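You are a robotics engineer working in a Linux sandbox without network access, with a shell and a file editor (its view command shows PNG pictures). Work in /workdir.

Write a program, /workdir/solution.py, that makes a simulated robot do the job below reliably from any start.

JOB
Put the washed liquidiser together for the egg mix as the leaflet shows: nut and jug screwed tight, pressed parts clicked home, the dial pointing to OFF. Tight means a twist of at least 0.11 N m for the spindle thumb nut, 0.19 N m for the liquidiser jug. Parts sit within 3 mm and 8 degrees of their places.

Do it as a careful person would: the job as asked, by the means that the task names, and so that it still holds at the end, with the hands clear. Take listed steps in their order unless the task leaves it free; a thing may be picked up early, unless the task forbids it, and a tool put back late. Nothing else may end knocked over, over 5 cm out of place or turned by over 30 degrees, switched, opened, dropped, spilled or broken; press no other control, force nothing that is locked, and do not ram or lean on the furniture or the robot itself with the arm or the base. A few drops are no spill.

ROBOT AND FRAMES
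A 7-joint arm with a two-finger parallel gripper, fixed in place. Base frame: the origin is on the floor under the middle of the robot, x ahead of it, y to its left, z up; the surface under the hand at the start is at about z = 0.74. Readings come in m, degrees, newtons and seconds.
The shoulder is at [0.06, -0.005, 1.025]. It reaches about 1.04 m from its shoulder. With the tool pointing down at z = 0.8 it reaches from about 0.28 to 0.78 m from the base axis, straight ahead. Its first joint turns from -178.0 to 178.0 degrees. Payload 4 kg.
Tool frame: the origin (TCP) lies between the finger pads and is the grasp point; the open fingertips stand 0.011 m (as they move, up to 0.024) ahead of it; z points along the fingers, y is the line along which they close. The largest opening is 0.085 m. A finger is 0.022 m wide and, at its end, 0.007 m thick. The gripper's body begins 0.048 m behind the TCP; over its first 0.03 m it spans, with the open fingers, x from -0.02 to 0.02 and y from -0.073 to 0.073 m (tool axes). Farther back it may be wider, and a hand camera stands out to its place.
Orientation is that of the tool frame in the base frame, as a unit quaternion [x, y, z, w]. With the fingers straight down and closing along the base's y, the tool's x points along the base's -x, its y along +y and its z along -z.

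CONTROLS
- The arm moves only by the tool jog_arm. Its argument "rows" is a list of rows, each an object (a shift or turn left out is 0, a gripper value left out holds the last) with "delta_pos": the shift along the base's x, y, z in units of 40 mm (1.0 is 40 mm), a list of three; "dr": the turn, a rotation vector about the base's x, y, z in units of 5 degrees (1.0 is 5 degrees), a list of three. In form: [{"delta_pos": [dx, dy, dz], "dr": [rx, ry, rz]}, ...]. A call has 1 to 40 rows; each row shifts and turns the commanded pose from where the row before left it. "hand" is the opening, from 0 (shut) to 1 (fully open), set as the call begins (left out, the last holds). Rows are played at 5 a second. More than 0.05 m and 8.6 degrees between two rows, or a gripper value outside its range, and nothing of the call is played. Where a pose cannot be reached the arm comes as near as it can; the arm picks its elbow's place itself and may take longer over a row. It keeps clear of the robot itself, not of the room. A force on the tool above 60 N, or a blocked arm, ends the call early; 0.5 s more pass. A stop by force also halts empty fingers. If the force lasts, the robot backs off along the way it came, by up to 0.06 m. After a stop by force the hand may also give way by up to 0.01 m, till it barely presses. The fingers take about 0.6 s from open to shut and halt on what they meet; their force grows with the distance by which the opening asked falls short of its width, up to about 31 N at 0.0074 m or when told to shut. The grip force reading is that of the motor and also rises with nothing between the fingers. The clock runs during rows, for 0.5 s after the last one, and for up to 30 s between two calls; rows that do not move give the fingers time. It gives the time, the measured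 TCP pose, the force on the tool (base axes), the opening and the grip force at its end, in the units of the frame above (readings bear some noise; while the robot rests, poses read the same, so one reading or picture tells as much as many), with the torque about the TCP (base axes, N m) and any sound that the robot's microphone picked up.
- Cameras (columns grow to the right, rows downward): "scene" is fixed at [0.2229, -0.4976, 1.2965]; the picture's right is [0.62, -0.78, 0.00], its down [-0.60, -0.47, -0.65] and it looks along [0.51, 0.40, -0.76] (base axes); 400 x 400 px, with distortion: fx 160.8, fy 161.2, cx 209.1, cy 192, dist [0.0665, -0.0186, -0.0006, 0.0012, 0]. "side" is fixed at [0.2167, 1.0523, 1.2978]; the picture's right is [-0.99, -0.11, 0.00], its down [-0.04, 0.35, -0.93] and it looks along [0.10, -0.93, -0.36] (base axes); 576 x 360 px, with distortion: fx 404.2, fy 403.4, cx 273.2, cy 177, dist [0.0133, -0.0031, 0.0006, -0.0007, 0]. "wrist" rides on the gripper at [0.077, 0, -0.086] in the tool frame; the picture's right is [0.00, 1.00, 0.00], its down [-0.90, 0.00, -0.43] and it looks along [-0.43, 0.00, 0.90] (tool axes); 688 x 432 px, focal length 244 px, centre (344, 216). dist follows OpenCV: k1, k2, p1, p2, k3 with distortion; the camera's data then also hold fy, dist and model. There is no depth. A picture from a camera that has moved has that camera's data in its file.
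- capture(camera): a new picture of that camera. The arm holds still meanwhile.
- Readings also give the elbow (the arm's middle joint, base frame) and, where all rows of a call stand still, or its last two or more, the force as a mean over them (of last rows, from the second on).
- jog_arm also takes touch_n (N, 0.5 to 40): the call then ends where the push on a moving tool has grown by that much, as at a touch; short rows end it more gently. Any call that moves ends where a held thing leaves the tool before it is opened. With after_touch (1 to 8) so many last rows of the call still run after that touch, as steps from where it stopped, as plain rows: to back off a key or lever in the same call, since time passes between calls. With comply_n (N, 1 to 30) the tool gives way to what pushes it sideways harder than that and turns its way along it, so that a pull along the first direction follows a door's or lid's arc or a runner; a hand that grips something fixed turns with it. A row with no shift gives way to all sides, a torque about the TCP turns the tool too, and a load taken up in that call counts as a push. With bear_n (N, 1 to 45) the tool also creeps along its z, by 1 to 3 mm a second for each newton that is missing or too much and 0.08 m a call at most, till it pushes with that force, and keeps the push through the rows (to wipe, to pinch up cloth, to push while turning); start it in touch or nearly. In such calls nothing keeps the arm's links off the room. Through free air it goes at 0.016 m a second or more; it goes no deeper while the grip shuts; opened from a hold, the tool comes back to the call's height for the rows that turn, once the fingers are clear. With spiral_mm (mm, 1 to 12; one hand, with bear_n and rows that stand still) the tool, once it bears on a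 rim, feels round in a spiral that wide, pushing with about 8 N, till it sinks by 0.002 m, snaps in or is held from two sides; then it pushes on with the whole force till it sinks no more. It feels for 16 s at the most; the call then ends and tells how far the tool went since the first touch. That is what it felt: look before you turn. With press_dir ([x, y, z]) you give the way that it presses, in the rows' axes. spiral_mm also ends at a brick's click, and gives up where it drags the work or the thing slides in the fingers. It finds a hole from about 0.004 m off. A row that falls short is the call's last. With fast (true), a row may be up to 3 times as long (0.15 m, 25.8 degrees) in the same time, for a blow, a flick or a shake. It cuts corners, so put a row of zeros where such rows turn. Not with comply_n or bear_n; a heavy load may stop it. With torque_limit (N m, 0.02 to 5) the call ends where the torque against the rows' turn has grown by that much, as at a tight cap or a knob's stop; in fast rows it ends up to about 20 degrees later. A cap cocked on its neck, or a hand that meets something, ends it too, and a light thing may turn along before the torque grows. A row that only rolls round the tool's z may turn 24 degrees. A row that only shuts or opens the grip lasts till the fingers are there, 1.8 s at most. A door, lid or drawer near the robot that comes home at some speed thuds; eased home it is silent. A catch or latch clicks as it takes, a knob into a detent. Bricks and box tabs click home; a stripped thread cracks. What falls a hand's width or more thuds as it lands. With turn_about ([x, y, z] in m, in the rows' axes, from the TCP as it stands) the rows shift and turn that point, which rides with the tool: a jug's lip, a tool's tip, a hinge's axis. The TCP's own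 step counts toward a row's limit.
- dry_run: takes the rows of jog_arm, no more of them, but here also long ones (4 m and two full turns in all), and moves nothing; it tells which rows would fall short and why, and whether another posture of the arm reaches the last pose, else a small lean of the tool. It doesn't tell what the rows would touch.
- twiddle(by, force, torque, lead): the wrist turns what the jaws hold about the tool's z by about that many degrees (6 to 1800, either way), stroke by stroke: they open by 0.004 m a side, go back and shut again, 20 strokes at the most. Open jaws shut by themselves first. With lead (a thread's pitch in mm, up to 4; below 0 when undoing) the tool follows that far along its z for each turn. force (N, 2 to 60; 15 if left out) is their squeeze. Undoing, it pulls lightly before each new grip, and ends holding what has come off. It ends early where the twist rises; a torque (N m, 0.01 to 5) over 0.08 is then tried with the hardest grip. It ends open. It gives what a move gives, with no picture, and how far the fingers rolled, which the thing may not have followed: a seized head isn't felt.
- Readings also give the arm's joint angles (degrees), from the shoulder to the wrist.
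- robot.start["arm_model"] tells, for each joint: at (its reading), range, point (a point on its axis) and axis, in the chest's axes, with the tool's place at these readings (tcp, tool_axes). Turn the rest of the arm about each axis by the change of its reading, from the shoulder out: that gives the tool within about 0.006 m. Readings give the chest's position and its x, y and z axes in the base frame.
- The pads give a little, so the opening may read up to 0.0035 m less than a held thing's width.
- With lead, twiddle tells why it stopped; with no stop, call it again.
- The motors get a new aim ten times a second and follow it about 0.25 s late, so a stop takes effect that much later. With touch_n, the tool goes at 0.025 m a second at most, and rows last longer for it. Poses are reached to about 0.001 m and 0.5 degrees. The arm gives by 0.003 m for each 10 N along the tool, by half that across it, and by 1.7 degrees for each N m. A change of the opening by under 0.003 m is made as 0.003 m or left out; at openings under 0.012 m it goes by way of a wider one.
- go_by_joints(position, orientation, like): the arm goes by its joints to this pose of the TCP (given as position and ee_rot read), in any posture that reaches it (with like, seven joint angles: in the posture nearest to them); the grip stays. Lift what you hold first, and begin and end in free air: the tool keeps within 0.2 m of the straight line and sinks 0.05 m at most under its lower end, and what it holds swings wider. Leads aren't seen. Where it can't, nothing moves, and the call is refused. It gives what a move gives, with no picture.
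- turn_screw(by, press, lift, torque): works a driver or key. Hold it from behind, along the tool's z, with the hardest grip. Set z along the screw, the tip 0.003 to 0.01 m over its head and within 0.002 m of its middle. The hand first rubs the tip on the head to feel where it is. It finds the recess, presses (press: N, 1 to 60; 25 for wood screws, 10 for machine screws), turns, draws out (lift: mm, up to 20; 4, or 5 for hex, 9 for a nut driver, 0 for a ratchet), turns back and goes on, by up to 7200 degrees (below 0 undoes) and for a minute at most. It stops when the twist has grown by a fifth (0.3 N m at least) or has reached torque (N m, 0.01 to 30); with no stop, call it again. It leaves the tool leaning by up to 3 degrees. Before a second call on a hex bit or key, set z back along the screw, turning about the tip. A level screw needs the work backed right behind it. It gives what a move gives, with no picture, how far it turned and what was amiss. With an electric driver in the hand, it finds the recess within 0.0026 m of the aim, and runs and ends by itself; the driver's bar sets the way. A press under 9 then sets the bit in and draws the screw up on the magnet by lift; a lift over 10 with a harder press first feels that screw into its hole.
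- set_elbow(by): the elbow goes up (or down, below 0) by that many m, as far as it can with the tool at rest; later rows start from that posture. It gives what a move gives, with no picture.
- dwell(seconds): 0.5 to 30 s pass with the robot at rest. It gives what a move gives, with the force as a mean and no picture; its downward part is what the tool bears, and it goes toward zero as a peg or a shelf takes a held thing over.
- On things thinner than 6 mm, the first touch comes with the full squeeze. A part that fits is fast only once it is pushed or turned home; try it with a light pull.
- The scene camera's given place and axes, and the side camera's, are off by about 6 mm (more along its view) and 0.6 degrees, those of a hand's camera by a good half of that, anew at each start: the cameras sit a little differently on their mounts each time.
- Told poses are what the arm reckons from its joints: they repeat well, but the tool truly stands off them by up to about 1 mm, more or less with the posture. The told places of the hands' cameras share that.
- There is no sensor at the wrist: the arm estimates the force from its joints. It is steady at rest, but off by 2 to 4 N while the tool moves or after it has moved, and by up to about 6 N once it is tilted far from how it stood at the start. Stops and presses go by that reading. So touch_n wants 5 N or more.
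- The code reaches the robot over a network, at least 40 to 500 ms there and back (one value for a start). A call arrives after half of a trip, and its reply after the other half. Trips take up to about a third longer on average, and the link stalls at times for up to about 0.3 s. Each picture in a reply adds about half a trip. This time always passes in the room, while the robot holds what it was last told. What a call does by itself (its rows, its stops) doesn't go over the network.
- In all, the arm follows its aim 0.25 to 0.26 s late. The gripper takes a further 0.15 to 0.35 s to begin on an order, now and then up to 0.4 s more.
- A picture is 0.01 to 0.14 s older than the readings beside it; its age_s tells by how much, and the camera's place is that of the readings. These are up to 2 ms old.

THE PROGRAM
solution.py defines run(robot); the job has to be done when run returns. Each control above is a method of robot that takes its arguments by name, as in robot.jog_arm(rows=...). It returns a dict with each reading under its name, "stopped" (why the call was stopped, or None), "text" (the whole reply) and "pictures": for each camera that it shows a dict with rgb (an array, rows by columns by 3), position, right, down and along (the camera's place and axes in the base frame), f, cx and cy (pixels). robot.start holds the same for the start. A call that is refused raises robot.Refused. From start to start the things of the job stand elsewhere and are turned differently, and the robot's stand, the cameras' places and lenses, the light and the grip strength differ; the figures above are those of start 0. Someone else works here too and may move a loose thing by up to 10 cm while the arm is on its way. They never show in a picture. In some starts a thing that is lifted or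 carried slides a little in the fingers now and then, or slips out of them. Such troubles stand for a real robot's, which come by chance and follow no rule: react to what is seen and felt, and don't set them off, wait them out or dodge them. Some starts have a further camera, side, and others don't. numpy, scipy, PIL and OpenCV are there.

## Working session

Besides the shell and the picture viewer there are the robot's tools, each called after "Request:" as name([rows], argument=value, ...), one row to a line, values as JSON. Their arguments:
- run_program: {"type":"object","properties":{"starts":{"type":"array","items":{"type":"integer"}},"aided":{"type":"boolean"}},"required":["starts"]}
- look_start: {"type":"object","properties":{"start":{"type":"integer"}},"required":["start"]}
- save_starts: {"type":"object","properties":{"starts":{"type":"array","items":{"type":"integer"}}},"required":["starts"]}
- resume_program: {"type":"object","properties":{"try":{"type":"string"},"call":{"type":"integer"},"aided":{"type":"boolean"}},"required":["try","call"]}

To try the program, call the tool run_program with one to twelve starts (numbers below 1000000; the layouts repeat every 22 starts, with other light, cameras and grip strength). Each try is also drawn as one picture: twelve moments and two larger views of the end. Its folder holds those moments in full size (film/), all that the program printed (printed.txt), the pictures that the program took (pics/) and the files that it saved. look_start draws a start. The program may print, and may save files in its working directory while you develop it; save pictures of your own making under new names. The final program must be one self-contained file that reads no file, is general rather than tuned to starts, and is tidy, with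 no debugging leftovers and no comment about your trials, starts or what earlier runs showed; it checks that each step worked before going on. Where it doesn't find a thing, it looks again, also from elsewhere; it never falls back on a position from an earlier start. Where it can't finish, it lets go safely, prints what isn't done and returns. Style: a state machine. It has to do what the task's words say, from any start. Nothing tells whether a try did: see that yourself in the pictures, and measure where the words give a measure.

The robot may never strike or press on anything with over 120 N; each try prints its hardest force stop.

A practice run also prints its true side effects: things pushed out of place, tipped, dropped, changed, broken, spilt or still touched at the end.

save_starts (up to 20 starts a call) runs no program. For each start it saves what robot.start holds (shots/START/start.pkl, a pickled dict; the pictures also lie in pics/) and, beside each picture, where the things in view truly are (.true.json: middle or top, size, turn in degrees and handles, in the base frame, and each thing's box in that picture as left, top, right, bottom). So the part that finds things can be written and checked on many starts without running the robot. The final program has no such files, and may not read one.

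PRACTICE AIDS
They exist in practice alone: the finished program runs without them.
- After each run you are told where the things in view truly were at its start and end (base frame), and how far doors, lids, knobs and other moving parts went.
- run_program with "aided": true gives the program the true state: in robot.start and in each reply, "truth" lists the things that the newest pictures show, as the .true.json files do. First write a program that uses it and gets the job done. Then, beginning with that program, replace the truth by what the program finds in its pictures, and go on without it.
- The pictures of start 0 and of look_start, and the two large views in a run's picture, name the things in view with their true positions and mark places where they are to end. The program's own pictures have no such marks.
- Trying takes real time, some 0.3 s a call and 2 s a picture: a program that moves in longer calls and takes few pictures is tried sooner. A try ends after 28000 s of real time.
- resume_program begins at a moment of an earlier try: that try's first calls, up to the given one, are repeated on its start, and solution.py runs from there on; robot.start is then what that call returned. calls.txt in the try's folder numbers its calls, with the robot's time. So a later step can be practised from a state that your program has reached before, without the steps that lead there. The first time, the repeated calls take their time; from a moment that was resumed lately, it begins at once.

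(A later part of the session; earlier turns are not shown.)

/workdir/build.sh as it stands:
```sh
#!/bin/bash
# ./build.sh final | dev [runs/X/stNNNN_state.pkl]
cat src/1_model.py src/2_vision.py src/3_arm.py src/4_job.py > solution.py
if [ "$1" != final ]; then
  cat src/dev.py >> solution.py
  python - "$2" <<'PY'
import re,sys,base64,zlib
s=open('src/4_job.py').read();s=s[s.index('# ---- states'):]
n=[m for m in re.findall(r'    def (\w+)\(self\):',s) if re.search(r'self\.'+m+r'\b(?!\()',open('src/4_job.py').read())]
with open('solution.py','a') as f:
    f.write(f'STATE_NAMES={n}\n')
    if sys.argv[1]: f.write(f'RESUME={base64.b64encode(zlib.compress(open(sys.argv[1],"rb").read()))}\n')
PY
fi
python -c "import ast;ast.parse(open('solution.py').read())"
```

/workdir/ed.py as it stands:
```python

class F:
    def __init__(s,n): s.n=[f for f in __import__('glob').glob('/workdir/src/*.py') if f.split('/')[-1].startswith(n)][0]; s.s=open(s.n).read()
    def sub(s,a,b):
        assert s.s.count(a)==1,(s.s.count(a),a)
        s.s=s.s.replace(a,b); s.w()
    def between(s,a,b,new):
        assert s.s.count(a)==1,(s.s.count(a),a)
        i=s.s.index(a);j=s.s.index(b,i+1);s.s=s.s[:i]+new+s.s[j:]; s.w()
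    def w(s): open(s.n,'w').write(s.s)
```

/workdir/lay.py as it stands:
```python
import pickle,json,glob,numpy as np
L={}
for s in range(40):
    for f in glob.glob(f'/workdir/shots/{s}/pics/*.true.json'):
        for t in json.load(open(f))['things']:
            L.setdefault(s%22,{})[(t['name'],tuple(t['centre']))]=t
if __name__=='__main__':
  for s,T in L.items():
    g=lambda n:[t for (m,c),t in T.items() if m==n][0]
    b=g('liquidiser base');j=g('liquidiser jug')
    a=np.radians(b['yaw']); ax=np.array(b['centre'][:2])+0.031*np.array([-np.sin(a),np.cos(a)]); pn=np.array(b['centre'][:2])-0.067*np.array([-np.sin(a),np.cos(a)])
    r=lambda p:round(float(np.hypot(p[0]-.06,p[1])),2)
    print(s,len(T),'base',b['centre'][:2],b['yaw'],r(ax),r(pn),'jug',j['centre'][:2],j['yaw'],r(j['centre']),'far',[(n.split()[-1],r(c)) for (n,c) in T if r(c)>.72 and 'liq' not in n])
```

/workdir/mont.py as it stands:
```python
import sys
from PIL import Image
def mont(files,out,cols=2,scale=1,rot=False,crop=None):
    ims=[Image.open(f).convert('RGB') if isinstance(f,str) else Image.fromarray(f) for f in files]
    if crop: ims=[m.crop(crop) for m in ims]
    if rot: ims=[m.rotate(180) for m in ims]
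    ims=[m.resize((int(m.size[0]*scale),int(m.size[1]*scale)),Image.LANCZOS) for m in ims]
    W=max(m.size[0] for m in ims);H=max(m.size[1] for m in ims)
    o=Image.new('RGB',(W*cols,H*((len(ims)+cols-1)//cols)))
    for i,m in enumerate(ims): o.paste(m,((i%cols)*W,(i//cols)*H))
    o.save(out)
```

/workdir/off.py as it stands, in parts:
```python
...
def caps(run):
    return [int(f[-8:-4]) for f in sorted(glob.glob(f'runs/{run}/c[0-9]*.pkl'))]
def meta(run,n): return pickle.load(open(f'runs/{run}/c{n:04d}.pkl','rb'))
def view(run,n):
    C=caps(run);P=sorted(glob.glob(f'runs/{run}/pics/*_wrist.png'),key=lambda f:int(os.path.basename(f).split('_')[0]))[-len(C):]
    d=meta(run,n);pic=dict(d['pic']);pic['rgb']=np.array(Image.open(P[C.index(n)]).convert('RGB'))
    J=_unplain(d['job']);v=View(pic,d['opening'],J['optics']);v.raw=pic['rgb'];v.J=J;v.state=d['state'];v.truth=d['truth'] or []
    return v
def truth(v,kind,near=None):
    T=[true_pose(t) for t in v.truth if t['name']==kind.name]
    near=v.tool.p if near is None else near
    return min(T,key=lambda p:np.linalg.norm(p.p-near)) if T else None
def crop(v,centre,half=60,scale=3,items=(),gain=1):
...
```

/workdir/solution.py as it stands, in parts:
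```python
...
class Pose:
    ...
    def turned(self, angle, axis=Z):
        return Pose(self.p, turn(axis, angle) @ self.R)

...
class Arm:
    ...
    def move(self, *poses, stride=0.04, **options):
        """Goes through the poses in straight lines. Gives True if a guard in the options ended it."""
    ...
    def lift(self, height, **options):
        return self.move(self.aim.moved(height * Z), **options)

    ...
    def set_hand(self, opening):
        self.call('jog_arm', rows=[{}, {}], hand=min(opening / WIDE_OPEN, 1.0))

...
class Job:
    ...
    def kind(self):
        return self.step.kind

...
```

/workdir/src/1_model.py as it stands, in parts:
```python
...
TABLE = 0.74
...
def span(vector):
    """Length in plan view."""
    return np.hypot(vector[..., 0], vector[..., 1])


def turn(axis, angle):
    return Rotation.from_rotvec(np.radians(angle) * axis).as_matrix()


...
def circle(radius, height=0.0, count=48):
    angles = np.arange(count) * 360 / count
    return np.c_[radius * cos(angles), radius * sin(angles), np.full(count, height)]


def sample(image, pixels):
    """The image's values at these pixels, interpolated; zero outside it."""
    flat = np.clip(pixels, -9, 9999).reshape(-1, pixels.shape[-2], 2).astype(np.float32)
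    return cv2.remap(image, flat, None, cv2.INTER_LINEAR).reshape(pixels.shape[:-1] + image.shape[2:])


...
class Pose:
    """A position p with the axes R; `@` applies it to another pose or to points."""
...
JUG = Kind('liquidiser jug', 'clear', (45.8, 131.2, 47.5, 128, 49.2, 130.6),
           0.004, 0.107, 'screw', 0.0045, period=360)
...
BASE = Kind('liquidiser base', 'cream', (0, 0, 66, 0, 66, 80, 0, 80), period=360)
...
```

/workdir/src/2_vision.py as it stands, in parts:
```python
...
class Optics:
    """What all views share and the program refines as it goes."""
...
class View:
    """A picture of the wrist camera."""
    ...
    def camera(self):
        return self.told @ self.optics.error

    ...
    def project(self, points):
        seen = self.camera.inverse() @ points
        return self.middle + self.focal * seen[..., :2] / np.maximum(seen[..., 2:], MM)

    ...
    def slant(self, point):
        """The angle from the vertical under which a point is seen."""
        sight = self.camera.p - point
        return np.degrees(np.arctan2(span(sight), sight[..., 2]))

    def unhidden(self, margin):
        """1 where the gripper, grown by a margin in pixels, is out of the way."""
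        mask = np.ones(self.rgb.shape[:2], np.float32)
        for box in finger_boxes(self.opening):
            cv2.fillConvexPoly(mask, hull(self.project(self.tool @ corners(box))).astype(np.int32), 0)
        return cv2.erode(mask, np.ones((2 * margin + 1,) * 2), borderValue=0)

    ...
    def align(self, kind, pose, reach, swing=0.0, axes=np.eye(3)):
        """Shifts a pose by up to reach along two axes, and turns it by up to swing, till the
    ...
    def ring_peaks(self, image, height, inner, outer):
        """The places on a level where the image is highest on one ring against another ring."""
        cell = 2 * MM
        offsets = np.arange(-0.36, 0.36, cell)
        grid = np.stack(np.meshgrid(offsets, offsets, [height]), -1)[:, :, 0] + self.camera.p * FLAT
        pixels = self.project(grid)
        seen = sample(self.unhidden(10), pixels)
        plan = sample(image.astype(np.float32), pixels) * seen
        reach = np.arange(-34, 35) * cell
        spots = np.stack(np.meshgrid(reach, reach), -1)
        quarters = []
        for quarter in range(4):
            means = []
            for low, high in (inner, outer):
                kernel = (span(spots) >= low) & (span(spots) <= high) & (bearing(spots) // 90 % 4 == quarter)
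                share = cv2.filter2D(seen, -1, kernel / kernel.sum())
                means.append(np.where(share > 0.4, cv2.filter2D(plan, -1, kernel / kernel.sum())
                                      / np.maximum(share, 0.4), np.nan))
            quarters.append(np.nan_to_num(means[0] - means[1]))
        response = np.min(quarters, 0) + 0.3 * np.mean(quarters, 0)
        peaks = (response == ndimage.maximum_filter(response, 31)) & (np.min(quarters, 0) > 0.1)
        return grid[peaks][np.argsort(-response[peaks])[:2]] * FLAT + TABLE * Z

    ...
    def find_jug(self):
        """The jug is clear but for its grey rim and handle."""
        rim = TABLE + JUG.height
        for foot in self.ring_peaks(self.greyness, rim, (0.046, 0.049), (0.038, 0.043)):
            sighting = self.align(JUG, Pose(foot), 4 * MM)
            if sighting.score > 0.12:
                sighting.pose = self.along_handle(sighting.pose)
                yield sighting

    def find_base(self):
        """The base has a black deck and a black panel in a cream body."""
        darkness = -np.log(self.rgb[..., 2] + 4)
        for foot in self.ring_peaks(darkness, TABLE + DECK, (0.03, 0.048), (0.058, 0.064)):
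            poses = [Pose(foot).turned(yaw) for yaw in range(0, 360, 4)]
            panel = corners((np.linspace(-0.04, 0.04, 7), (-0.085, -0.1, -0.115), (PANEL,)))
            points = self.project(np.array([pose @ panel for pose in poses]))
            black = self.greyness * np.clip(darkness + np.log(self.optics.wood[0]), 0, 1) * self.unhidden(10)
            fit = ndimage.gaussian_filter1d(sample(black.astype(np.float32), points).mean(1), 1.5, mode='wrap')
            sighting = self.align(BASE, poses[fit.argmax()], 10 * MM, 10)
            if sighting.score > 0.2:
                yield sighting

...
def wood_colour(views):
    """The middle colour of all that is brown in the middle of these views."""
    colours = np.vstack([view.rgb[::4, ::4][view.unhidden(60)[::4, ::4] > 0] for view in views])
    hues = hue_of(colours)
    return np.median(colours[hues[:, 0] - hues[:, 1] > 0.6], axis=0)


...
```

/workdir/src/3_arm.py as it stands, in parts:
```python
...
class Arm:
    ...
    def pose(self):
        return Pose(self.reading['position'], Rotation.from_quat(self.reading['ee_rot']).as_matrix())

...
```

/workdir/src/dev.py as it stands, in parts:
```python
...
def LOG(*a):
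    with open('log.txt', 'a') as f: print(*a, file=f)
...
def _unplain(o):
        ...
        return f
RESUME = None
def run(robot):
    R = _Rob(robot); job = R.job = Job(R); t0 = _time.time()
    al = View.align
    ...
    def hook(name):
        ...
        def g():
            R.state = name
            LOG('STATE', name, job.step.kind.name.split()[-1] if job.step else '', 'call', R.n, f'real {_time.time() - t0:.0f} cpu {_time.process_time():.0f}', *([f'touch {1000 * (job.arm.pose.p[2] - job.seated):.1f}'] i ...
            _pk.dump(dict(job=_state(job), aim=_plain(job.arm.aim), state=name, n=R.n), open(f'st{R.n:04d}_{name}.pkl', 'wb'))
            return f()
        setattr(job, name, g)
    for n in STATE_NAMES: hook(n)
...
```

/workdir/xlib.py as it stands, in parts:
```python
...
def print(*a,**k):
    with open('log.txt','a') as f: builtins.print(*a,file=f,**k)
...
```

```bash
cd /workdir && cat > t.py <<'E'
from off import *
for run in ('025_start11','025_start4'):
  ims=[]
  for n in caps(run):
    d=meta(run,n)
    if d['state']!='survey': continue
    v=view(run,n)
    if v.optics.wood is None: v.optics.wood=_unplain(meta(run,caps(run)[-1])['job'])['optics'].wood; v.optics.mount=_unplain(meta(run,caps(run)[-1])['job'])['optics'].mount
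    t=truth(v,JUG)
    if t is None: continue
    px=v.project(t@(JUG.height*Z))
    if not (0<px[0]<688 and 0<px[1]<432): continue
    f=list(v.find_jug())
    print(run,n,px.round(),'slant',round(v.slant(t@(JUG.height*Z))),'off',(t.p-v.camera.p).round(2),'align',round(v.align(JUG,t,.008).score,3),[(round(s.score,2),span(s.pose.p-t.p).round(3)) for s in f],[span(p-t.p).round(3) for p in v.ring_peaks(v.greyness,TABLE+JUG.height,(0.046, 0.049), (0.038, 0.043))])
    if v.slant(t@(JUG.height*Z))<52: ims.append(crop(v,t@(JUG.height*Z),70,2))
  mont(ims,f'v/{run}.png',4)
E
python t.py
```

```text
Traceback (most recent call last):
  File "/workdir/t.py", line 8, in <module>
    if v.optics.wood is None: v.optics.wood=_unplain(meta(run,caps(run)[-1])['job'])['optics'].wood; v.optics.mount=_unplain(meta(run,caps(run)[-1])['job'])['optics'].mount
                                            ^^^^^^^^
NameError: name '_unplain' is not defined
```

```bash
cd /workdir && python - <<'E'
s=open('off.py').read()
s=s.replace("J=_unplain(d['job']);v=View(","J=_unplain(d['job'])\n    if J['optics'].wood is None or J['optics'].mount is None:\n        o=_unplain(meta(run,C[-1])['job'])['optics'];J['optics'].wood=o.wood;J['optics'].mount=o.mount\n    v=View(")
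s+="unplain=_unplain\n"
open('off.py','w').write(s)
E
sed -i '/wood is None/d' t.py; python t.py
```

```text
025_start11 21 [513.  88.] slant 46 off [-0.04 -0.35 -0.47] align 0.155 [] []
025_start11 23 [201.  81.] slant 44 off [ 0.26 -0.21 -0.47] align 0.133 [] []
025_start11 479 [640. 144.] slant 54 off [-0.14 -0.46 -0.48] align 0.144 [] []
025_start11 481 [336.  67.] slant 39 off [ 0.12 -0.25 -0.48] align 0.144 [] []
025_start11 498 [679. 165.] slant 56 off [-0.17 -0.49 -0.48] align 0.083 [] []
025_start11 500 [377.  67.] slant 39 off [ 0.08 -0.27 -0.48] align 0.152 [] [np.float64(0.091)]
025_start11 502 [ 66. 122.] slant 52 off [ 0.4  -0.2  -0.48] align 0.159 [] [np.float64(0.257), np.float64(0.768)]
025_start11 521 [509.  90.] slant 46 off [-0.04 -0.35 -0.48] align 0.152 [] []
025_start11 523 [200.  79.] slant 44 off [ 0.26 -0.21 -0.48] align 0.142 [] []
025_start4 19 [438.  92.] slant 39 off [ 0.17 -0.21 -0.47] align 0.177 [] [np.float64(0.093)]
025_start4 21 [136. 119.] slant 47 off [ 0.36  0.05 -0.47] align 0.181 [] []
025_start4 420 [568. 122.] slant 48 off [ 0.14 -0.36 -0.48] align 0.188 [(np.float64(0.19), np.float64(0.002))] [np.float64(0.001)]
025_start4 422 [269.  89.] slant 37 off [ 0.26 -0.05 -0.48] align 0.188 [] []
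```

```bash
cd /workdir && python - <<'E'
from off import *
ims=[]
for run,n in (('025_start11',21),('025_start11',481),('025_start4',19),('025_start4',422)):
    v=view(run,n);t=truth(v,JUG);ims.append(crop(v,t@(JUG.height*Z),55,2))
for run,n in (('025_start11',21),('025_start11',481),('025_start4',19),('025_start4',422)):
    v=view(run,n);t=truth(v,JUG);v.raw=np.dstack([v.greyness*255]*3);ims.append(crop(v,t@(JUG.height*Z),55,2))
mont(ims,'v/a.png',4)
E
```

```text
(no output)
```

View /workdir/v/a.png

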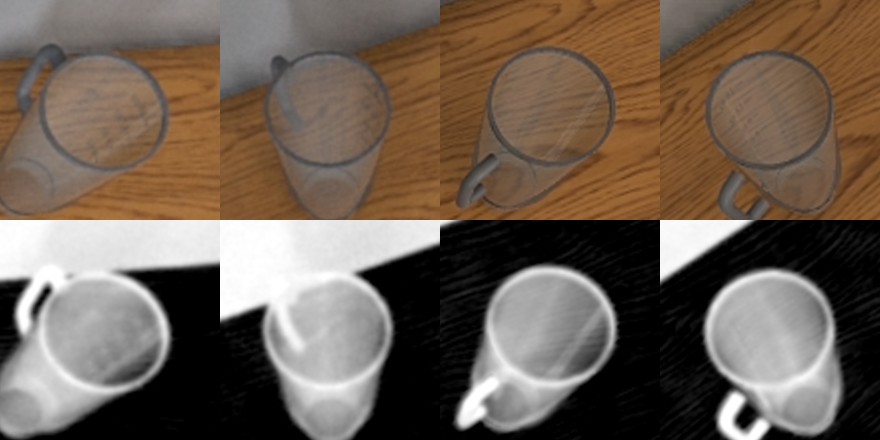

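```bash
cd /workdir && cat tv.py | head -30; ls runs | tr '\n' ' '
```

```text
import glob,pickle,time,sys
exec(open('src/1_model.py').read()+open('src/2_vision.py').read())
from lay import L
from mont import mont
np.set_printoptions(suppress=True,precision=3,linewidth=200)
KIND={k.name:k for k in PARTS+(BASE,)}
MOUNT=Pose((0.077, 0, -0.087), turn(Y, -25.48) @ turn(Z, 90))
def true_pose(t):
    k=KIND[t['name']];p=Pose([*t['centre'][:2],t['foot_top_z'][0]]).turned(t['yaw'])
    if k is BASE: p=p@Pose(.031*Y)
    if k is JUG: p=p@Pose(-.018*X)
    if k is DIAL: p=p.turned(90)
    return p
def load(s):
    O=[pickle.load(open(f,'rb')) for f in sorted(glob.glob(f'runs/019_start{s}/s0*.pkl'))]
    op=Optics(MOUNT);V=[View(o['pictures']['wrist'],.085,op) for o in O]
    px=np.vstack([v.rgb[60:230:4,170:520:4].reshape(-1,3) for v in V[:4]]);h=hue_of(px)
    op.wood=wood_colour(V)
    T={(t['name'],tuple(t['centre'])):t for o in O for t in o['truth'] if t['name'] in KIND}
    return V,[(KIND[t['name']],true_pose(t)) for t in T.values()]
if __name__=='__main__':
  good={};bad={}
  for s in range(12):
    V,T=load(s);t0=time.time();n=np.zeros(len(T),int)
    for i,v in enumerate(V):
        for g in v.find_all():
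            d=[span(p.p-g.pose.p) if k is g.kind else 9 for k,p in T];j=np.argmin(d)
            if d[j]<.015: n[j]+=1;good.setdefault(g.kind.name,[]).append((g.score,d[j]*1000,abs(wrap(g.pose.yaw-T[j][1].yaw,g.kind.period or 1))))
            else:
                d=[span(p.p-g.pose.p) for k,p in T];j=np.argmin(d);bad.setdefault(g.kind.name,[]).append((s,i,round(float(g.score),2),T[j][0].name.split()[-1] if d[j]<.03 else ''))
003_start0 004_start3 005_start3 006_start3 007_start3 008_start3 009_start3 010_start3 011_start3 012_start3 013_start3 014_start3 015_start3 016_start3 017_start3 018_start3 019_start0 019_start1 019_start10 019_start11 019_start2 019_start3 019_start4 019_start5 019_start6 019_start7 019_start8 019_start9 020_start1 020_start10 020_start14 020_start4 021_start1 022_start11 022_start15 022_start20 022_start9 023_start11 023_start2 023_start20 024_start15 025_start11 025_start21 025_start4 025_start9 
```

```bash
cd /workdir && cat > tj.py <<'E'
from off import *
from multiprocessing import Pool
MOUNT=Pose((0.077, 0, -0.087), turn(Y, -25.48) @ turn(Z, 90))
def load(run):
    if run.startswith('019'):
        O=[pickle.load(open(f,'rb')) for f in sorted(glob.glob(f'runs/{run}/s0*.pkl'))]
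        op=Optics(MOUNT);V=[View(o['pictures']['wrist'],.085,op) for o in O];op.wood=wood_colour(V)
        for v,o in zip(V,O): v.truth=o['truth']
        return V
    return [view(run,n) for n in caps(run) if meta(run,n)['state']=='survey'][:10]
RUNS=[f'019_start{i}' for i in range(12)]+['022_start15','022_start20','025_start11','025_start4','025_start9','025_start21']
def one(run):
    V=load(run);out=[];bad=[]
    T=[truth(v,JUG) for v in V];t=[x for x in T if x][0]
    for i,v in enumerate(V):
        for s in v.find_jug():
            (out if span(s.pose.p-t.p)<.015 else bad).append(round(float(s.score),2))
    return run,out,bad
if __name__=='__main__':
    for r in Pool(2).map(one,RUNS): print(*r)
E
python tj.py; python - <<'E'
from ed import *
f=F('2')
f.sub("""        for foot in self.ring_peaks(self.greyness, rim, (0.046, 0.049), (0.038, 0.043)):""","""        for foot in self.ring_peaks(self.greyness - np.log(self.rgb[..., 0] + 4), rim, (0.046, 0.049), (0.038, 0.043)):""")
E
echo; python tj.py
```

```text
019_start0 [0.17, 0.17] []
019_start1 [0.18, 0.19, 0.17] []
019_start2 [0.18, 0.19, 0.15] []
019_start3 [0.16] []
019_start4 [] []
019_start5 [0.18, 0.17, 0.18] []
019_start6 [0.16] []
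019_start7 [0.17] []
019_start8 [0.16, 0.19] []
019_start9 [] []
019_start10 [0.21, 0.18] []
019_start11 [] []
022_start15 [0.15] []
022_start20 [0.17, 0.18, 0.16] []
025_start11 [] []
025_start4 [] []
025_start9 [0.16] []
025_start21 [0.19, 0.16] []

019_start0 [0.18, 0.17, 0.17, 0.14] []
019_start1 [0.18, 0.18, 0.19, 0.17] []
019_start2 [0.18, 0.19, 0.15] []
019_start3 [0.16, 0.14] []
019_start4 [] []
019_start5 [0.18, 0.17, 0.18] []
019_start6 [0.16, 0.16] []
019_start7 [0.15, 0.17] []
019_start8 [0.16, 0.19] []
019_start9 [] []
019_start10 [0.21, 0.18] []
019_start11 [] []
022_start15 [0.15] []
022_start20 [0.17, 0.18, 0.16, 0.17] []
025_start11 [0.16, 0.13] []
025_start4 [0.17, 0.18] []
025_start9 [0.16] []
025_start21 [0.19, 0.16] []
```

```bash
cd /workdir && python - <<'E'
from ed import *
f=F('2')
f.sub("(np.min(quarters, 0) > 0.1)","(np.min(quarters, 0) > 0.04)")
f.sub("np.argsort(-response[peaks])[:2]]","np.argsort(-response[peaks])[:3]]")
f.sub("offsets = np.arange(-0.36, 0.36, cell)","offsets = np.arange(-0.42, 0.42, cell)")
f.sub("            if sighting.score > 0.12:\n                sighting.pose","            if sighting.score > 0.05:\n                sighting.pose")
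E
time python tj.py
```

```text
019_start0 [0.18, 0.17, 0.17, 0.14] [0.06]
019_start1 [0.18, 0.18, 0.19, 0.17] [0.06, 0.06]
019_start2 [0.17, 0.18, 0.19, 0.15] [0.06, 0.05]
019_start3 [0.16, 0.14] [0.06, 0.05]
019_start4 [0.17] [0.06, 0.06, 0.06, 0.05]
019_start5 [0.18, 0.17, 0.18] [0.05, 0.06]
019_start6 [0.16, 0.16] []
019_start7 [0.15, 0.17] [0.06, 0.06]
019_start8 [0.16, 0.16, 0.19] [0.06, 0.06, 0.05]
019_start9 [] []
019_start10 [0.21, 0.18] [0.05]
019_start11 [] [0.05, 0.05]
022_start15 [0.16] [0.06]
022_start20 [0.16, 0.17, 0.18, 0.16, 0.17] []
025_start11 [0.16] []
025_start4 [0.17, 0.18] [0.06, 0.08, 0.06, 0.06]
025_start9 [0.16] []
025_start21 [0.19, 0.16] [0.06]
real	1m16.891s
user	2m29.098s
sys	0m2.805s
```

```bash
cd /workdir && python - <<'E'
from ed import *
f=F('2')
f.sub("            if sighting.score > 0.05:\n                sighting.pose","            if sighting.score > 0.1:\n                sighting.pose")
E
cat > t.py <<'E'
from tj import *
def one(run):
    V=load(run) if run.startswith('019') else [view(run,n) for n in caps(run) if meta(run,n)['state']=='survey'];out=[]
    T=[truth(v,JUG) for v in V];t=[x for x in T if x][0]
    for i,v in enumerate(V):
        vis=sample(v.unhidden(10),v.project(t@circle(.048,JUG.height))).mean()
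        if vis>.5: out.append((i,round(float(vis),1),int(np.abs(t.p-v.camera.p)[:2].max()*100),'Y' if any(span(s.pose.p-t.p)<.015 for s in v.find_jug()) else 'MISS'))
    return run,out
for r in Pool(2).map(one,RUNS): print(*r)
E
python t.py
```

```text
019_start0 [(2, 1.0, 32, 'Y'), (6, 1.0, 26, 'Y'), (7, 1.0, 5, 'Y'), (8, 1.0, 25, 'Y')]
019_start1 [(1, 0.5, 30, 'MISS'), (2, 1.0, 33, 'Y'), (6, 1.0, 27, 'Y'), (7, 1.0, 3, 'Y'), (8, 1.0, 23, 'Y')]
019_start2 [(2, 0.9, 32, 'Y'), (6, 1.0, 26, 'Y'), (7, 1.0, 5, 'Y'), (8, 1.0, 25, 'Y')]
019_start3 [(2, 0.6, 29, 'MISS'), (6, 1.0, 23, 'Y'), (7, 1.0, 8, 'Y'), (8, 0.5, 28, 'MISS')]
019_start4 [(6, 0.7, 37, 'Y'), (7, 0.8, 18, 'MISS'), (8, 0.6, 38, 'MISS')]
019_start5 [(1, 1.0, 23, 'Y'), (2, 1.0, 32, 'Y'), (6, 0.6, 26, 'MISS'), (7, 1.0, 3, 'Y'), (8, 0.7, 23, 'MISS')]
019_start6 [(1, 1.0, 24, 'Y'), (2, 1.0, 20, 'Y')]
019_start7 [(8, 1.0, 20, 'Y'), (9, 1.0, 25, 'Y')]
019_start8 [(1, 1.0, 34, 'Y'), (2, 0.6, 25, 'MISS'), (6, 0.8, 11, 'Y'), (7, 1.0, 16, 'Y')]
019_start9 []
019_start10 [(1, 0.7, 39, 'MISS'), (8, 1.0, 10, 'Y'), (9, 1.0, 19, 'Y')]
019_start11 [(8, 0.6, 28, 'MISS'), (9, 0.7, 24, 'MISS')]
022_start15 [(8, 1.0, 34, 'Y'), (9, 1.0, 20, 'MISS')]
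022_start20 [(1, 1.0, 39, 'Y'), (3, 1.0, 30, 'Y'), (6, 1.0, 33, 'Y'), (7, 1.0, 7, 'Y'), (8, 1.0, 26, 'Y')]
025_start11 [(8, 1.0, 34, 'Y'), (9, 1.0, 25, 'MISS'), (18, 1.0, 45, 'MISS'), (19, 1.0, 25, 'Y'), (28, 1.0, 27, 'Y'), (29, 1.0, 40, 'MISS'), (38, 1.0, 35, 'Y'), (39, 1.0, 25, 'MISS')]
025_start4 [(7, 1.0, 21, 'Y'), (8, 1.0, 35, 'Y'), (17, 1.0, 35, 'Y'), (18, 1.0, 26, 'Y')]
025_start9 [(1, 0.8, 39, 'MISS'), (8, 1.0, 31, 'MISS'), (9, 1.0, 10, 'Y')]
025_start21 [(1, 0.6, 42, 'MISS'), (3, 0.5, 27, 'MISS'), (6, 1.0, 28, 'Y'), (7, 1.0, 11, 'Y'), (8, 0.7, 31, 'MISS')]
```

```bash
cd /workdir && cp src/2_vision.py /tmp/v2.py && python - <<'E'
from ed import *
f=F('2')
f.sub("""        response = np.min(quarters, 0) + 0.3 * np.mean(quarters, 0)
        peaks = (response == ndimage.maximum_filter(response, 31)) & (np.min(quarters, 0) > 0.04)""","""        response = np.sort(quarters, 0)[:2].mean(0)
        peaks = (response == ndimage.maximum_filter(response, 31)) & (response > 0.06)""")
f.sub("np.argsort(-response[peaks])[:3]]","np.argsort(-response[peaks])[:4]]")
E
time python t.py | tail -9
```

```text
019_start9 []
019_start10 [(1, 0.7, 39, 'Y'), (8, 1.0, 10, 'Y'), (9, 1.0, 19, 'Y')]
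019_start11 [(8, 0.6, 28, 'Y'), (9, 0.7, 24, 'Y')]
022_start15 [(8, 1.0, 34, 'Y'), (9, 1.0, 20, 'MISS')]
022_start20 [(1, 1.0, 39, 'Y'), (3, 1.0, 30, 'Y'), (6, 1.0, 33, 'Y'), (7, 1.0, 7, 'Y'), (8, 1.0, 26, 'Y')]
025_start11 [(8, 1.0, 34, 'Y'), (9, 1.0, 25, 'MISS'), (18, 1.0, 45, 'MISS'), (19, 1.0, 25, 'Y'), (28, 1.0, 27, 'Y'), (29, 1.0, 40, 'MISS'), (38, 1.0, 35, 'Y'), (39, 1.0, 25, 'MISS')]
025_start4 [(7, 1.0, 21, 'Y'), (8, 1.0, 35, 'Y'), (17, 1.0, 35, 'Y'), (18, 1.0, 26, 'Y')]
025_start9 [(1, 0.8, 39, 'MISS'), (8, 1.0, 31, 'MISS'), (9, 1.0, 10, 'Y')]
025_start21 [(1, 0.6, 42, 'MISS'), (3, 0.5, 27, 'MISS'), (6, 1.0, 28, 'Y'), (7, 1.0, 11, 'Y'), (8, 0.7, 31, 'Y')]
real	0m29.664s
user	0m55.581s
sys	0m1.721s
```

```bash
cd /workdir && cat > t.py <<'E'
from tj import *
ims=[]
for run,i in (('025_start11',9),('022_start15',9),('025_start9',8)):
    V=load(run);t=[x for x in (truth(v,JUG) for v in V) if x][0];v=V[i]
    P=v.ring_peaks(v.greyness - np.log(v.rgb[..., 0] + 4),TABLE+JUG.height,(0.046, 0.049), (0.038, 0.043))
    print(run,[span(p-t.p).round(3) for p in P],[v.align(JUG,Pose(p),.004).score.round(2) for p in P],v.align(JUG,t,.01).score)
    ims.append(crop(v,t@(JUG.height*Z),55,2))
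mont(ims,'v/a.png',4)
E
python t.py
```

```text
025_start11 [np.float64(0.708), np.float64(0.695), np.float64(0.571), np.float64(0.595)] [np.float64(0.01), np.float64(0.01), np.float64(0.02), np.float64(0.02)] 0.13330829226801777
022_start15 [np.float64(0.416), np.float64(0.451), np.float64(0.472), np.float64(0.318)] [np.float64(0.02), np.float64(0.01), np.float64(0.03), np.float64(0.02)] 0.15274802774499646
025_start9 [np.float64(0.625), np.float64(0.436), np.float64(0.736), np.float64(0.436)] [np.float64(0.04), np.float64(0.02), np.float64(0.02), np.float64(-0.0)] 0.16640147877961012
```

View /workdir/v/a.png

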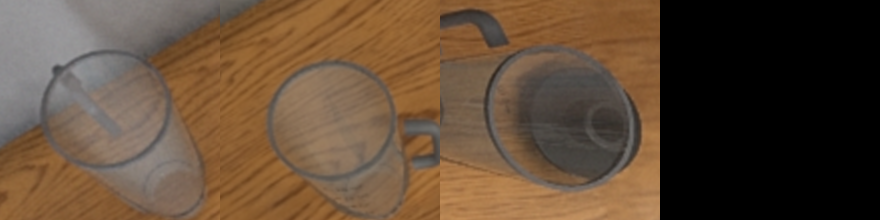

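```bash
cd /workdir && python - <<'E'
from ed import *
f=F('2')
f.sub("np.argsort(-response[peaks])[:4]]","np.argsort(-response[peaks])]")
f.sub("""        rim = TABLE + JUG.height
        for foot in self.ring_peaks(self.greyness - np.log(self.rgb[..., 0] + 4), rim, (0.046, 0.049), (0.038, 0.043)):""",
"""        dark_grey = self.greyness - np.log(self.rgb[..., 0] + 4)
        for foot in self.ring_peaks(dark_grey, TABLE + JUG.height, (0.046, 0.049), (0.038, 0.043))[:20]:""")
f.sub("(0.03, 0.048), (0.058, 0.064)):","(0.03, 0.048), (0.058, 0.064))[:2]:")
f.sub('"""The places on a level where the image is highest on one ring against another ring."""','"""The places on a level where the image is higher on one ring than on another, best first."""')
E
cat > t.py <<'E'
from tj import *
def one(run):
    V=load(run);out=[];bad=[];B=[]
    T=[truth(v,JUG) for v in V];t=[x for x in T if x][0];b=[x for x in (truth(v,BASE) for v in V) if x][0]
    for i,v in enumerate(V):
        vis=sample(v.unhidden(10),v.project(t@circle(.048,JUG.height))).mean();F=list(v.find_jug())
        bad+=[round(float(s.score),2) for s in F if span(s.pose.p-t.p)>=.015]
        if vis>.5: out.append((round(float(vis),1),'Y' if any(span(s.pose.p-t.p)<.015 for s in F) else 'MISS'))
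        B+=[int(span(s.pose.p-b.p)*1000) for s in v.find_base()]
    return run,out,bad,B
for r in Pool(2).map(one,RUNS): print(*r)
E
time python t.py
```

```text
019_start0 [(1.0, 'Y'), (1.0, 'Y'), (1.0, 'Y'), (1.0, 'Y')] [] [1, 3, 5, 3]
019_start1 [(0.5, 'Y'), (1.0, 'Y'), (1.0, 'Y'), (1.0, 'Y'), (1.0, 'Y')] [] [1, 2]
019_start2 [(0.9, 'Y'), (1.0, 'Y'), (1.0, 'Y'), (1.0, 'Y')] [] [5, 1, 3]
019_start3 [(0.6, 'Y'), (1.0, 'Y'), (1.0, 'Y'), (0.5, 'MISS')] [] [6]
019_start4 [(0.7, 'Y'), (0.8, 'Y'), (0.6, 'Y')] [] [17, 7, 5]
019_start5 [(1.0, 'Y'), (1.0, 'Y'), (0.6, 'Y'), (1.0, 'Y'), (0.7, 'Y')] [] [3, 6, 10]
019_start6 [(1.0, 'Y'), (1.0, 'Y')] [] [1, 1]
019_start7 [(1.0, 'Y'), (1.0, 'Y')] [] [4, 9, 8]
019_start8 [(1.0, 'Y'), (0.6, 'MISS'), (0.8, 'Y'), (1.0, 'Y')] [] [3, 3, 2, 1]
019_start9 [] [] [1, 2, 5, 5, 3]
019_start10 [(0.7, 'Y'), (1.0, 'Y'), (1.0, 'Y')] [] [1, 1, 1]
019_start11 [(0.6, 'Y'), (0.7, 'Y')] [] [3, 4, 3]
022_start15 [(1.0, 'Y'), (1.0, 'Y')] [] [8, 5, 2, 3]
022_start20 [(1.0, 'Y'), (1.0, 'Y'), (1.0, 'Y'), (1.0, 'Y'), (1.0, 'Y')] [] [2]
025_start11 [(1.0, 'Y'), (1.0, 'Y')] [] [2, 3, 4]
025_start4 [(1.0, 'Y'), (1.0, 'Y')] [] [9, 5, 6, 9]
025_start9 [(0.8, 'MISS'), (1.0, 'Y'), (1.0, 'Y')] [] [1, 1, 3]
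025_start21 [(0.6, 'MISS'), (0.5, 'MISS'), (1.0, 'Y'), (1.0, 'Y'), (0.7, 'Y')] [] [6, 7]
real	2m52.739s
user	5m36.299s
sys	0m3.810s
```

```bash
cd /workdir && sed -i 's/(0.058, 0.064))\[:2\]:/(0.058, 0.064))[:4]:/' src/2_vision.py && python - <<'E'
s=open('src/dev.py').read()
s=s.replace("""            return f()
        setattr(job, name, g)""","""            if DROP and name == 'line_up' and not job.counts[job.step, 'injected']:
                job.counts[job.step, 'injected'] = 1
                rng = np.random.default_rng(R.n)
                job.arm.lift(rng.uniform(0, 0.01 if job.kind is JUG else DROP))
                if job.kind.rests and rng.random() < 0.6: job.arm.move(job.arm.aim.turned(rng.uniform(25, 40), job.arm.aim.R[:, 1]))
                job.arm.set_hand(job.grip.approach); LOG('   injected drop'); raise Slipped
            return f()
        setattr(job, name, g)""").replace("RESUME = None\n","RESUME = None\nDROP = 0\n")
open('src/dev.py','w').write(s)
E
./build.sh dev && echo "DROP=0.06" >> solution.py
```

```text
(no output)
```

Request:
run_program(starts=[5,6,7,8], aided=true)

```text
start 5: the program ran to its end; ended at 1394 s after 558 calls; force stops 0; side effects: none; picture: runs/026_start5/film.png
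truly, at the start (base frame, m): liquidiser base middle [0.597, -0.141, 0.798], turned -86.0 degrees; jug collar middle [0.565, 0.282, 0.765], turned -49.0 degrees; seal ring middle [0.649, 0.485, 0.744], turned 67.0 degrees; frothing disc middle [0.524, 0.092, 0.746], turned 22.0 degrees; egg beater star middle [0.693, 0.018, 0.746], turned -131.0 degrees; drive gear middle [0.462, -0.023, 0.746], turned -120.0 degrees; rubber buffer middle [0.449, 0.043, 0.746], turned 54.0 degrees; rubber buffer middle [0.335, 0.227, 0.746], turned -79.0 degrees; rubber buffer middle [0.594, 0.083, 0.746], turned 19.0 degrees; rubber buffer middle [0.67, 0.21, 0.746], turned -176.0 degrees; spindle thumb nut middle [0.473, 0.418, 0.748], turned -90.0 degrees; liquidiser jug middle [0.6, -0.337, 0.806], turned -124.0 degrees; jug lid middle [0.425, -0.505, 0.754], turned 43.0 degrees; filler stopper middle [0.409, -0.017, 0.752], turned 85.0 degrees; speed dial middle [0.439, -0.225, 0.749], turned -106.0 degrees; pulse button middle [0.437, -0.073, 0.747], turned 155.0 degrees
truly, at the end (base frame, m): liquidiser base middle [0.597, -0.141, 0.798], turned -86.0 degrees; jug collar middle [0.565, 0.282, 0.765], turned -49.0 degrees; seal ring middle [0.649, 0.485, 0.744], turned 67.0 degrees; frothing disc middle [0.524, 0.092, 0.746], turned 22.0 degrees; egg beater star middle [0.693, 0.018, 0.746], turned -131.0 degrees; drive gear middle [0.462, -0.023, 0.746], turned -120.0 degrees; rubber buffer middle [0.322, 0.306, 0.746], turned 103.0 degrees; spindle thumb nut middle [0.473, 0.418, 0.748], turned -90.0 degrees; liquidiser jug middle [0.6, -0.337, 0.806], turned -124.0 degrees; jug lid middle [0.425, -0.505, 0.754], turned 43.0 degrees; filler stopper middle [0.409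, -0.017, 0.752], turned 85.0 degrees; speed dial middle [0.528, -0.127, 0.793], turned -86.0 degrees; pulse button middle [0.531, -0.176, 0.792], turned 161.0 degrees
Stopped: the rubber buffer could not be fitted. Not fitted: rubber buffer, rubber buffer, drive gear, jug collar, seal ring, frothing disc, egg beater star, spindle thumb nut, liquidiser jug, jug lid, filler stopper.

start 6: the program ran to its end; ended at 653 s after 237 calls; force stops 0; side effects: none; picture: runs/026_start6/film.png
truly, at the start (base frame, m): liquidiser base middle [0.571, 0.088, 0.798], turned -10.0 degrees; jug collar middle [0.667, 0.329, 0.765], turned -45.0 degrees; seal ring middle [0.4, 0.23, 0.744], turned 42.0 degrees; frothing disc middle [0.518, 0.456, 0.746], turned 146.0 degrees; egg beater star middle [0.609, 0.585, 0.746], turned 13.0 degrees; rubber buffer middle [0.325, 0.337, 0.746], turned 144.0 degrees; rubber buffer middle [0.35, 0.373, 0.746], turned -111.0 degrees; rubber buffer middle [0.721, 0.463, 0.746], turned -117.0 degrees; rubber buffer middle [0.466, 0.239, 0.746], turned 98.0 degrees; spindle thumb nut middle [0.411, 0.377, 0.748], turned 177.0 degrees; liquidiser jug middle [0.644, -0.202, 0.806], turned 6.0 degrees; jug lid middle [0.479, -0.281, 0.754], turned -111.0 degrees; filler stopper middle [0.581, -0.11, 0.752], turned -170.0 degrees; speed dial middle [0.448, -0.067, 0.749], turned 47.0 degrees; pulse button middle [0.693, -0.338, 0.747], turned 76.0 degrees
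truly, at the end (base frame, m): liquidiser base middle [0.571, 0.088, 0.798], turned -10.0 degrees; jug collar middle [0.667, 0.329, 0.765], turned -45.0 degrees; seal ring middle [0.4, 0.23, 0.744], turned 42.0 degrees; frothing disc middle [0.518, 0.456, 0.746], turned 146.0 degrees; egg beater star middle [0.609, 0.585, 0.746], turned 13.0 degrees; spindle thumb nut middle [0.411, 0.377, 0.748], turned 177.0 degrees; liquidiser jug middle [0.644, -0.202, 0.806], turned 6.0 degrees; jug lid middle [0.479, -0.281, 0.754], turned -111.0 degrees; filler stopper middle [0.592, -0.107, 0.752], turned -167.0 degrees; speed dial middle [0.567, -0.133, 0.749], turned 80.0 degrees; pulse button middle [0.59, 0.016, 0.792], turned 158.0 degrees; heating ring middle [0.385, -0.955, 0.744], turned -90.0 degrees; lower waffle plate middle [0.527, -0.929, 0.748], turned -94.0 degrees; teal iron lid middle [0.613, -0.781, 0.755], turned -96.0 degrees
Stopped: the speed dial was not found. Not fitted: speed dial, rubber buffer, rubber buffer, rubber buffer, rubber buffer, drive gear, jug collar, seal ring, frothing disc, egg beater star, spindle thumb nut, liquidiser jug, jug lid, filler stopper.

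start 7: the program ran to its end; ended at 915 s after 330 calls; force stops 0; side effects: none; picture: runs/026_start7/film.png
truly, at the start (base frame, m): liquidiser base middle [0.349, -0.531, 0.798], turned -154.0 degrees; jug collar middle [0.583, -0.311, 0.765], turned -4.0 degrees; seal ring middle [0.575, -0.088, 0.744], turned -147.0 degrees; frothing disc middle [0.396, -0.241, 0.746], turned 154.0 degrees; egg beater star middle [0.7, -0.197, 0.746], turned -131.0 degrees; drive gear middle [0.409, -0.32, 0.746], turned 109.0 degrees; rubber buffer middle [0.4, -0.404, 0.746], turned 29.0 degrees; rubber buffer middle [0.441, -0.284, 0.746], turned 90.0 degrees; rubber buffer middle [0.447, -0.35, 0.746], turned 98.0 degrees; rubber buffer middle [0.494, -0.116, 0.746], turned 6.0 degrees; spindle thumb nut middle [0.484, -0.436, 0.748], turned -159.0 degrees; liquidiser jug middle [0.421, -0.775, 0.806], turned -141.0 degrees; jug lid middle [0.098, -0.476, 0.754], turned 99.0 degrees; filler stopper middle [0.231, -0.652, 0.752], turned 97.0 degrees; speed dial middle [0.108, -0.74, 0.749], turned 28.0 degrees; pulse button middle [0.34, -0.728, 0.747], turned -162.0 degrees
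truly, at the end (base frame, m): liquidiser base middle [0.349, -0.531, 0.798], turned -154.0 degrees; jug collar middle [0.583, -0.311, 0.765], turned -4.0 degrees; seal ring middle [0.575, -0.088, 0.744], turned -147.0 degrees; frothing disc middle [0.396, -0.241, 0.746], turned 154.0 degrees; egg beater star middle [0.7, -0.197, 0.746], turned -131.0 degrees; drive gear middle [0.409, -0.32, 0.746], turned 109.0 degrees; rubber buffer middle [0.441, -0.284, 0.746], turned 90.0 degrees; rubber buffer middle [0.447, -0.35, 0.746], turned 98.0 degrees; rubber buffer middle [0.494, -0.116, 0.746], turned 6.0 degrees; spindle thumb nut middle [0.484, -0.436, 0.748], turned -159.0 degrees; liquidiser jug middle [0.421, -0.775, 0.806], turned -141.0 degrees; jug lid middle [0.098, -0.476, 0.754], turned 99.0 degrees; filler stopper middle [0.231, -0.652, 0.752], turned 97.0 degrees; speed dial middle [0.14, -0.521, 0.755], turned 0.0 degrees; pulse button middle [0.291, -0.484, 0.792], turned -128.0 degrees
Stopped: the speed dial was not found. Not fitted: speed dial, rubber buffer, rubber buffer, rubber buffer, rubber buffer, drive gear, jug collar, seal ring, frothing disc, egg beater star, spindle thumb nut, liquidiser jug, jug lid, filler stopper.

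start 8: the program ran to its end; ended at 1733 s after 724 calls; force stops 0; side effects: none; picture: runs/026_start8/film.png
truly, at the start (base frame, m): liquidiser base middle [0.683, 0.047, 0.798], turned 15.0 degrees; jug collar middle [0.496, 0.006, 0.765], turned 99.0 degrees; seal ring middle [0.527, 0.441, 0.744], turned -122.0 degrees; frothing disc middle [0.587, 0.288, 0.746], turned -104.0 degrees; egg beater star middle [0.68, 0.354, 0.746], turned 32.0 degrees; drive gear middle [0.431, 0.376, 0.746], turned -38.0 degrees; rubber buffer middle [0.409, 0.052, 0.746], turned 128.0 degrees; rubber buffer middle [0.512, 0.284, 0.746], turned -108.0 degrees; rubber buffer middle [0.353, 0.074, 0.746], turned -103.0 degrees; rubber buffer middle [0.715, 0.419, 0.746], turned -156.0 degrees; spindle thumb nut middle [0.308, 0.231, 0.748], turned -47.0 degrees; liquidiser jug middle [0.745, -0.188, 0.806], turned -37.0 degrees; jug lid middle [0.473, -0.286, 0.754], turned 75.0 degrees; filler stopper middle [0.492, -0.127, 0.752], turned 22.0 degrees; speed dial middle [0.562, 0.146, 0.749], turned 1.0 degrees; pulse button middle [0.566, -0.42, 0.747], turned 97.0 degrees
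truly, at the end (base frame, m): liquidiser base middle [0.683, 0.047, 0.798], turned 15.0 degrees; jug collar middle [0.496, 0.006, 0.765], turned 99.0 degrees; seal ring middle [0.528, 0.442, 0.744], turned -123.0 degrees; frothing disc middle [0.587, 0.288, 0.746], turned -104.0 degrees; spindle thumb nut middle [0.308, 0.231, 0.748], turned -47.0 degrees; liquidiser jug middle [0.745, -0.188, 0.806], turned -37.0 degrees; jug lid middle [0.473, -0.286, 0.754], turned 75.0 degrees; filler stopper middle [0.492, -0.127, 0.752], turned 22.0 degrees; speed dial middle [0.682, -0.023, 0.793], turned 15.0 degrees; pulse button middle [0.731, -0.01, 0.792], turned 99.0 degrees; upper waffle plate middle [0.435, -0.783, 0.764], turned -80.0 degrees
Stopped: the drive gear was not found. Not fitted: drive gear, jug collar, seal ring, frothing disc, egg beater star, spindle thumb nut, liquidiser jug, jug lid, filler stopper.
```

```bash
cd /workdir && python sm.py 026 | cut -c1-900
```

```text
026_start5  @0:SB button@36:latu<LOST52><BACK52>l<INSP60>atuip(1.5)rc dial@93:latu<LOST110><BACK110>ll<INSP123>atuip(1.4)rc buffer@156:latu<LOST172><BACK172>l<INSP180>atuip(0.5)rc buffer@213:l<INSP218>atu<LOST240><BACK240>ll<INSP253>atuip(-0.1)rc buffer@286:l<INSP291>atu<LOST312><BACK312>ll<INSP325>atl<INSP349>atl<INSP373>atl<INSP397>atl<INSP421>atl<INSP445>atl<INSP469>atl<INSP493>atl<INSP517>atl<INSP541>a<BACK557>
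     END 4 the rubber buffer could not be fitted real 1155
026_start6  @0:SB button@36:latu<LOST52><BACK52>l<INSP60>atuip(0.9)rc dial@93:latu<LOST110><BACK110>llSll<INSP149>lSl<INSP185>lSll<INSP226>l<BACK236>
     END 1 the speed dial was not found real 644
026_start7  @0:SB button@36:lat<PUT50>latu<LOST76><BACK76>ll<INSP89>at<PUT108>l<INSP122>at<PUT141>l<INSP155>atuip(1.5)rc dial@188:lat<PUT202>latu<LOST228><BACK228>lllllSllSllSll<BACK329>
     . 227 jog {} t 617.7 [0.16, -0.5795, 0.8346] out of reach, approached as far as the arm can: row 6 (row 6: joint 6 at its end (1 is at the shoulder); short by 0.001 m and 5.0 degrees)
     END 1 the speed dial was not found real 868
026_start8  @0:SB button@36:latu<LOST52><BACK52>l<INSP60>atuip(1.4)rc dial@93:latu<LOST110><BACK110>l<SB118>l<INSP128>atl<INSP152>at<PUT171>l<INSP185>atuip(0.9)rc buffer@219:latu<LOST236><BACK236>ll<INSP249>atuip(3.0)rc buffer@283:l<INSP288>atu<LOST309><BACK309>l<INSP317>atuip(-0.9)rc buffer@350:l<INSP355>l<INSP370>at<PUT389>l<INSP403>at<PUT422>l<INSP436>atu<LOST457><BACK457>l<INSP465>atuip(4.3)rc buffer@498:lSl<INSP524>at<PUT543>l<INSP557>atu<LOST578><BACK578>l<INSP586>atuip(-0.3)rc gear@620:latu<LOST637><BACK637>lllSllSllSl<BACK723>
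     END 6 the drive gear was not found real 1558
```

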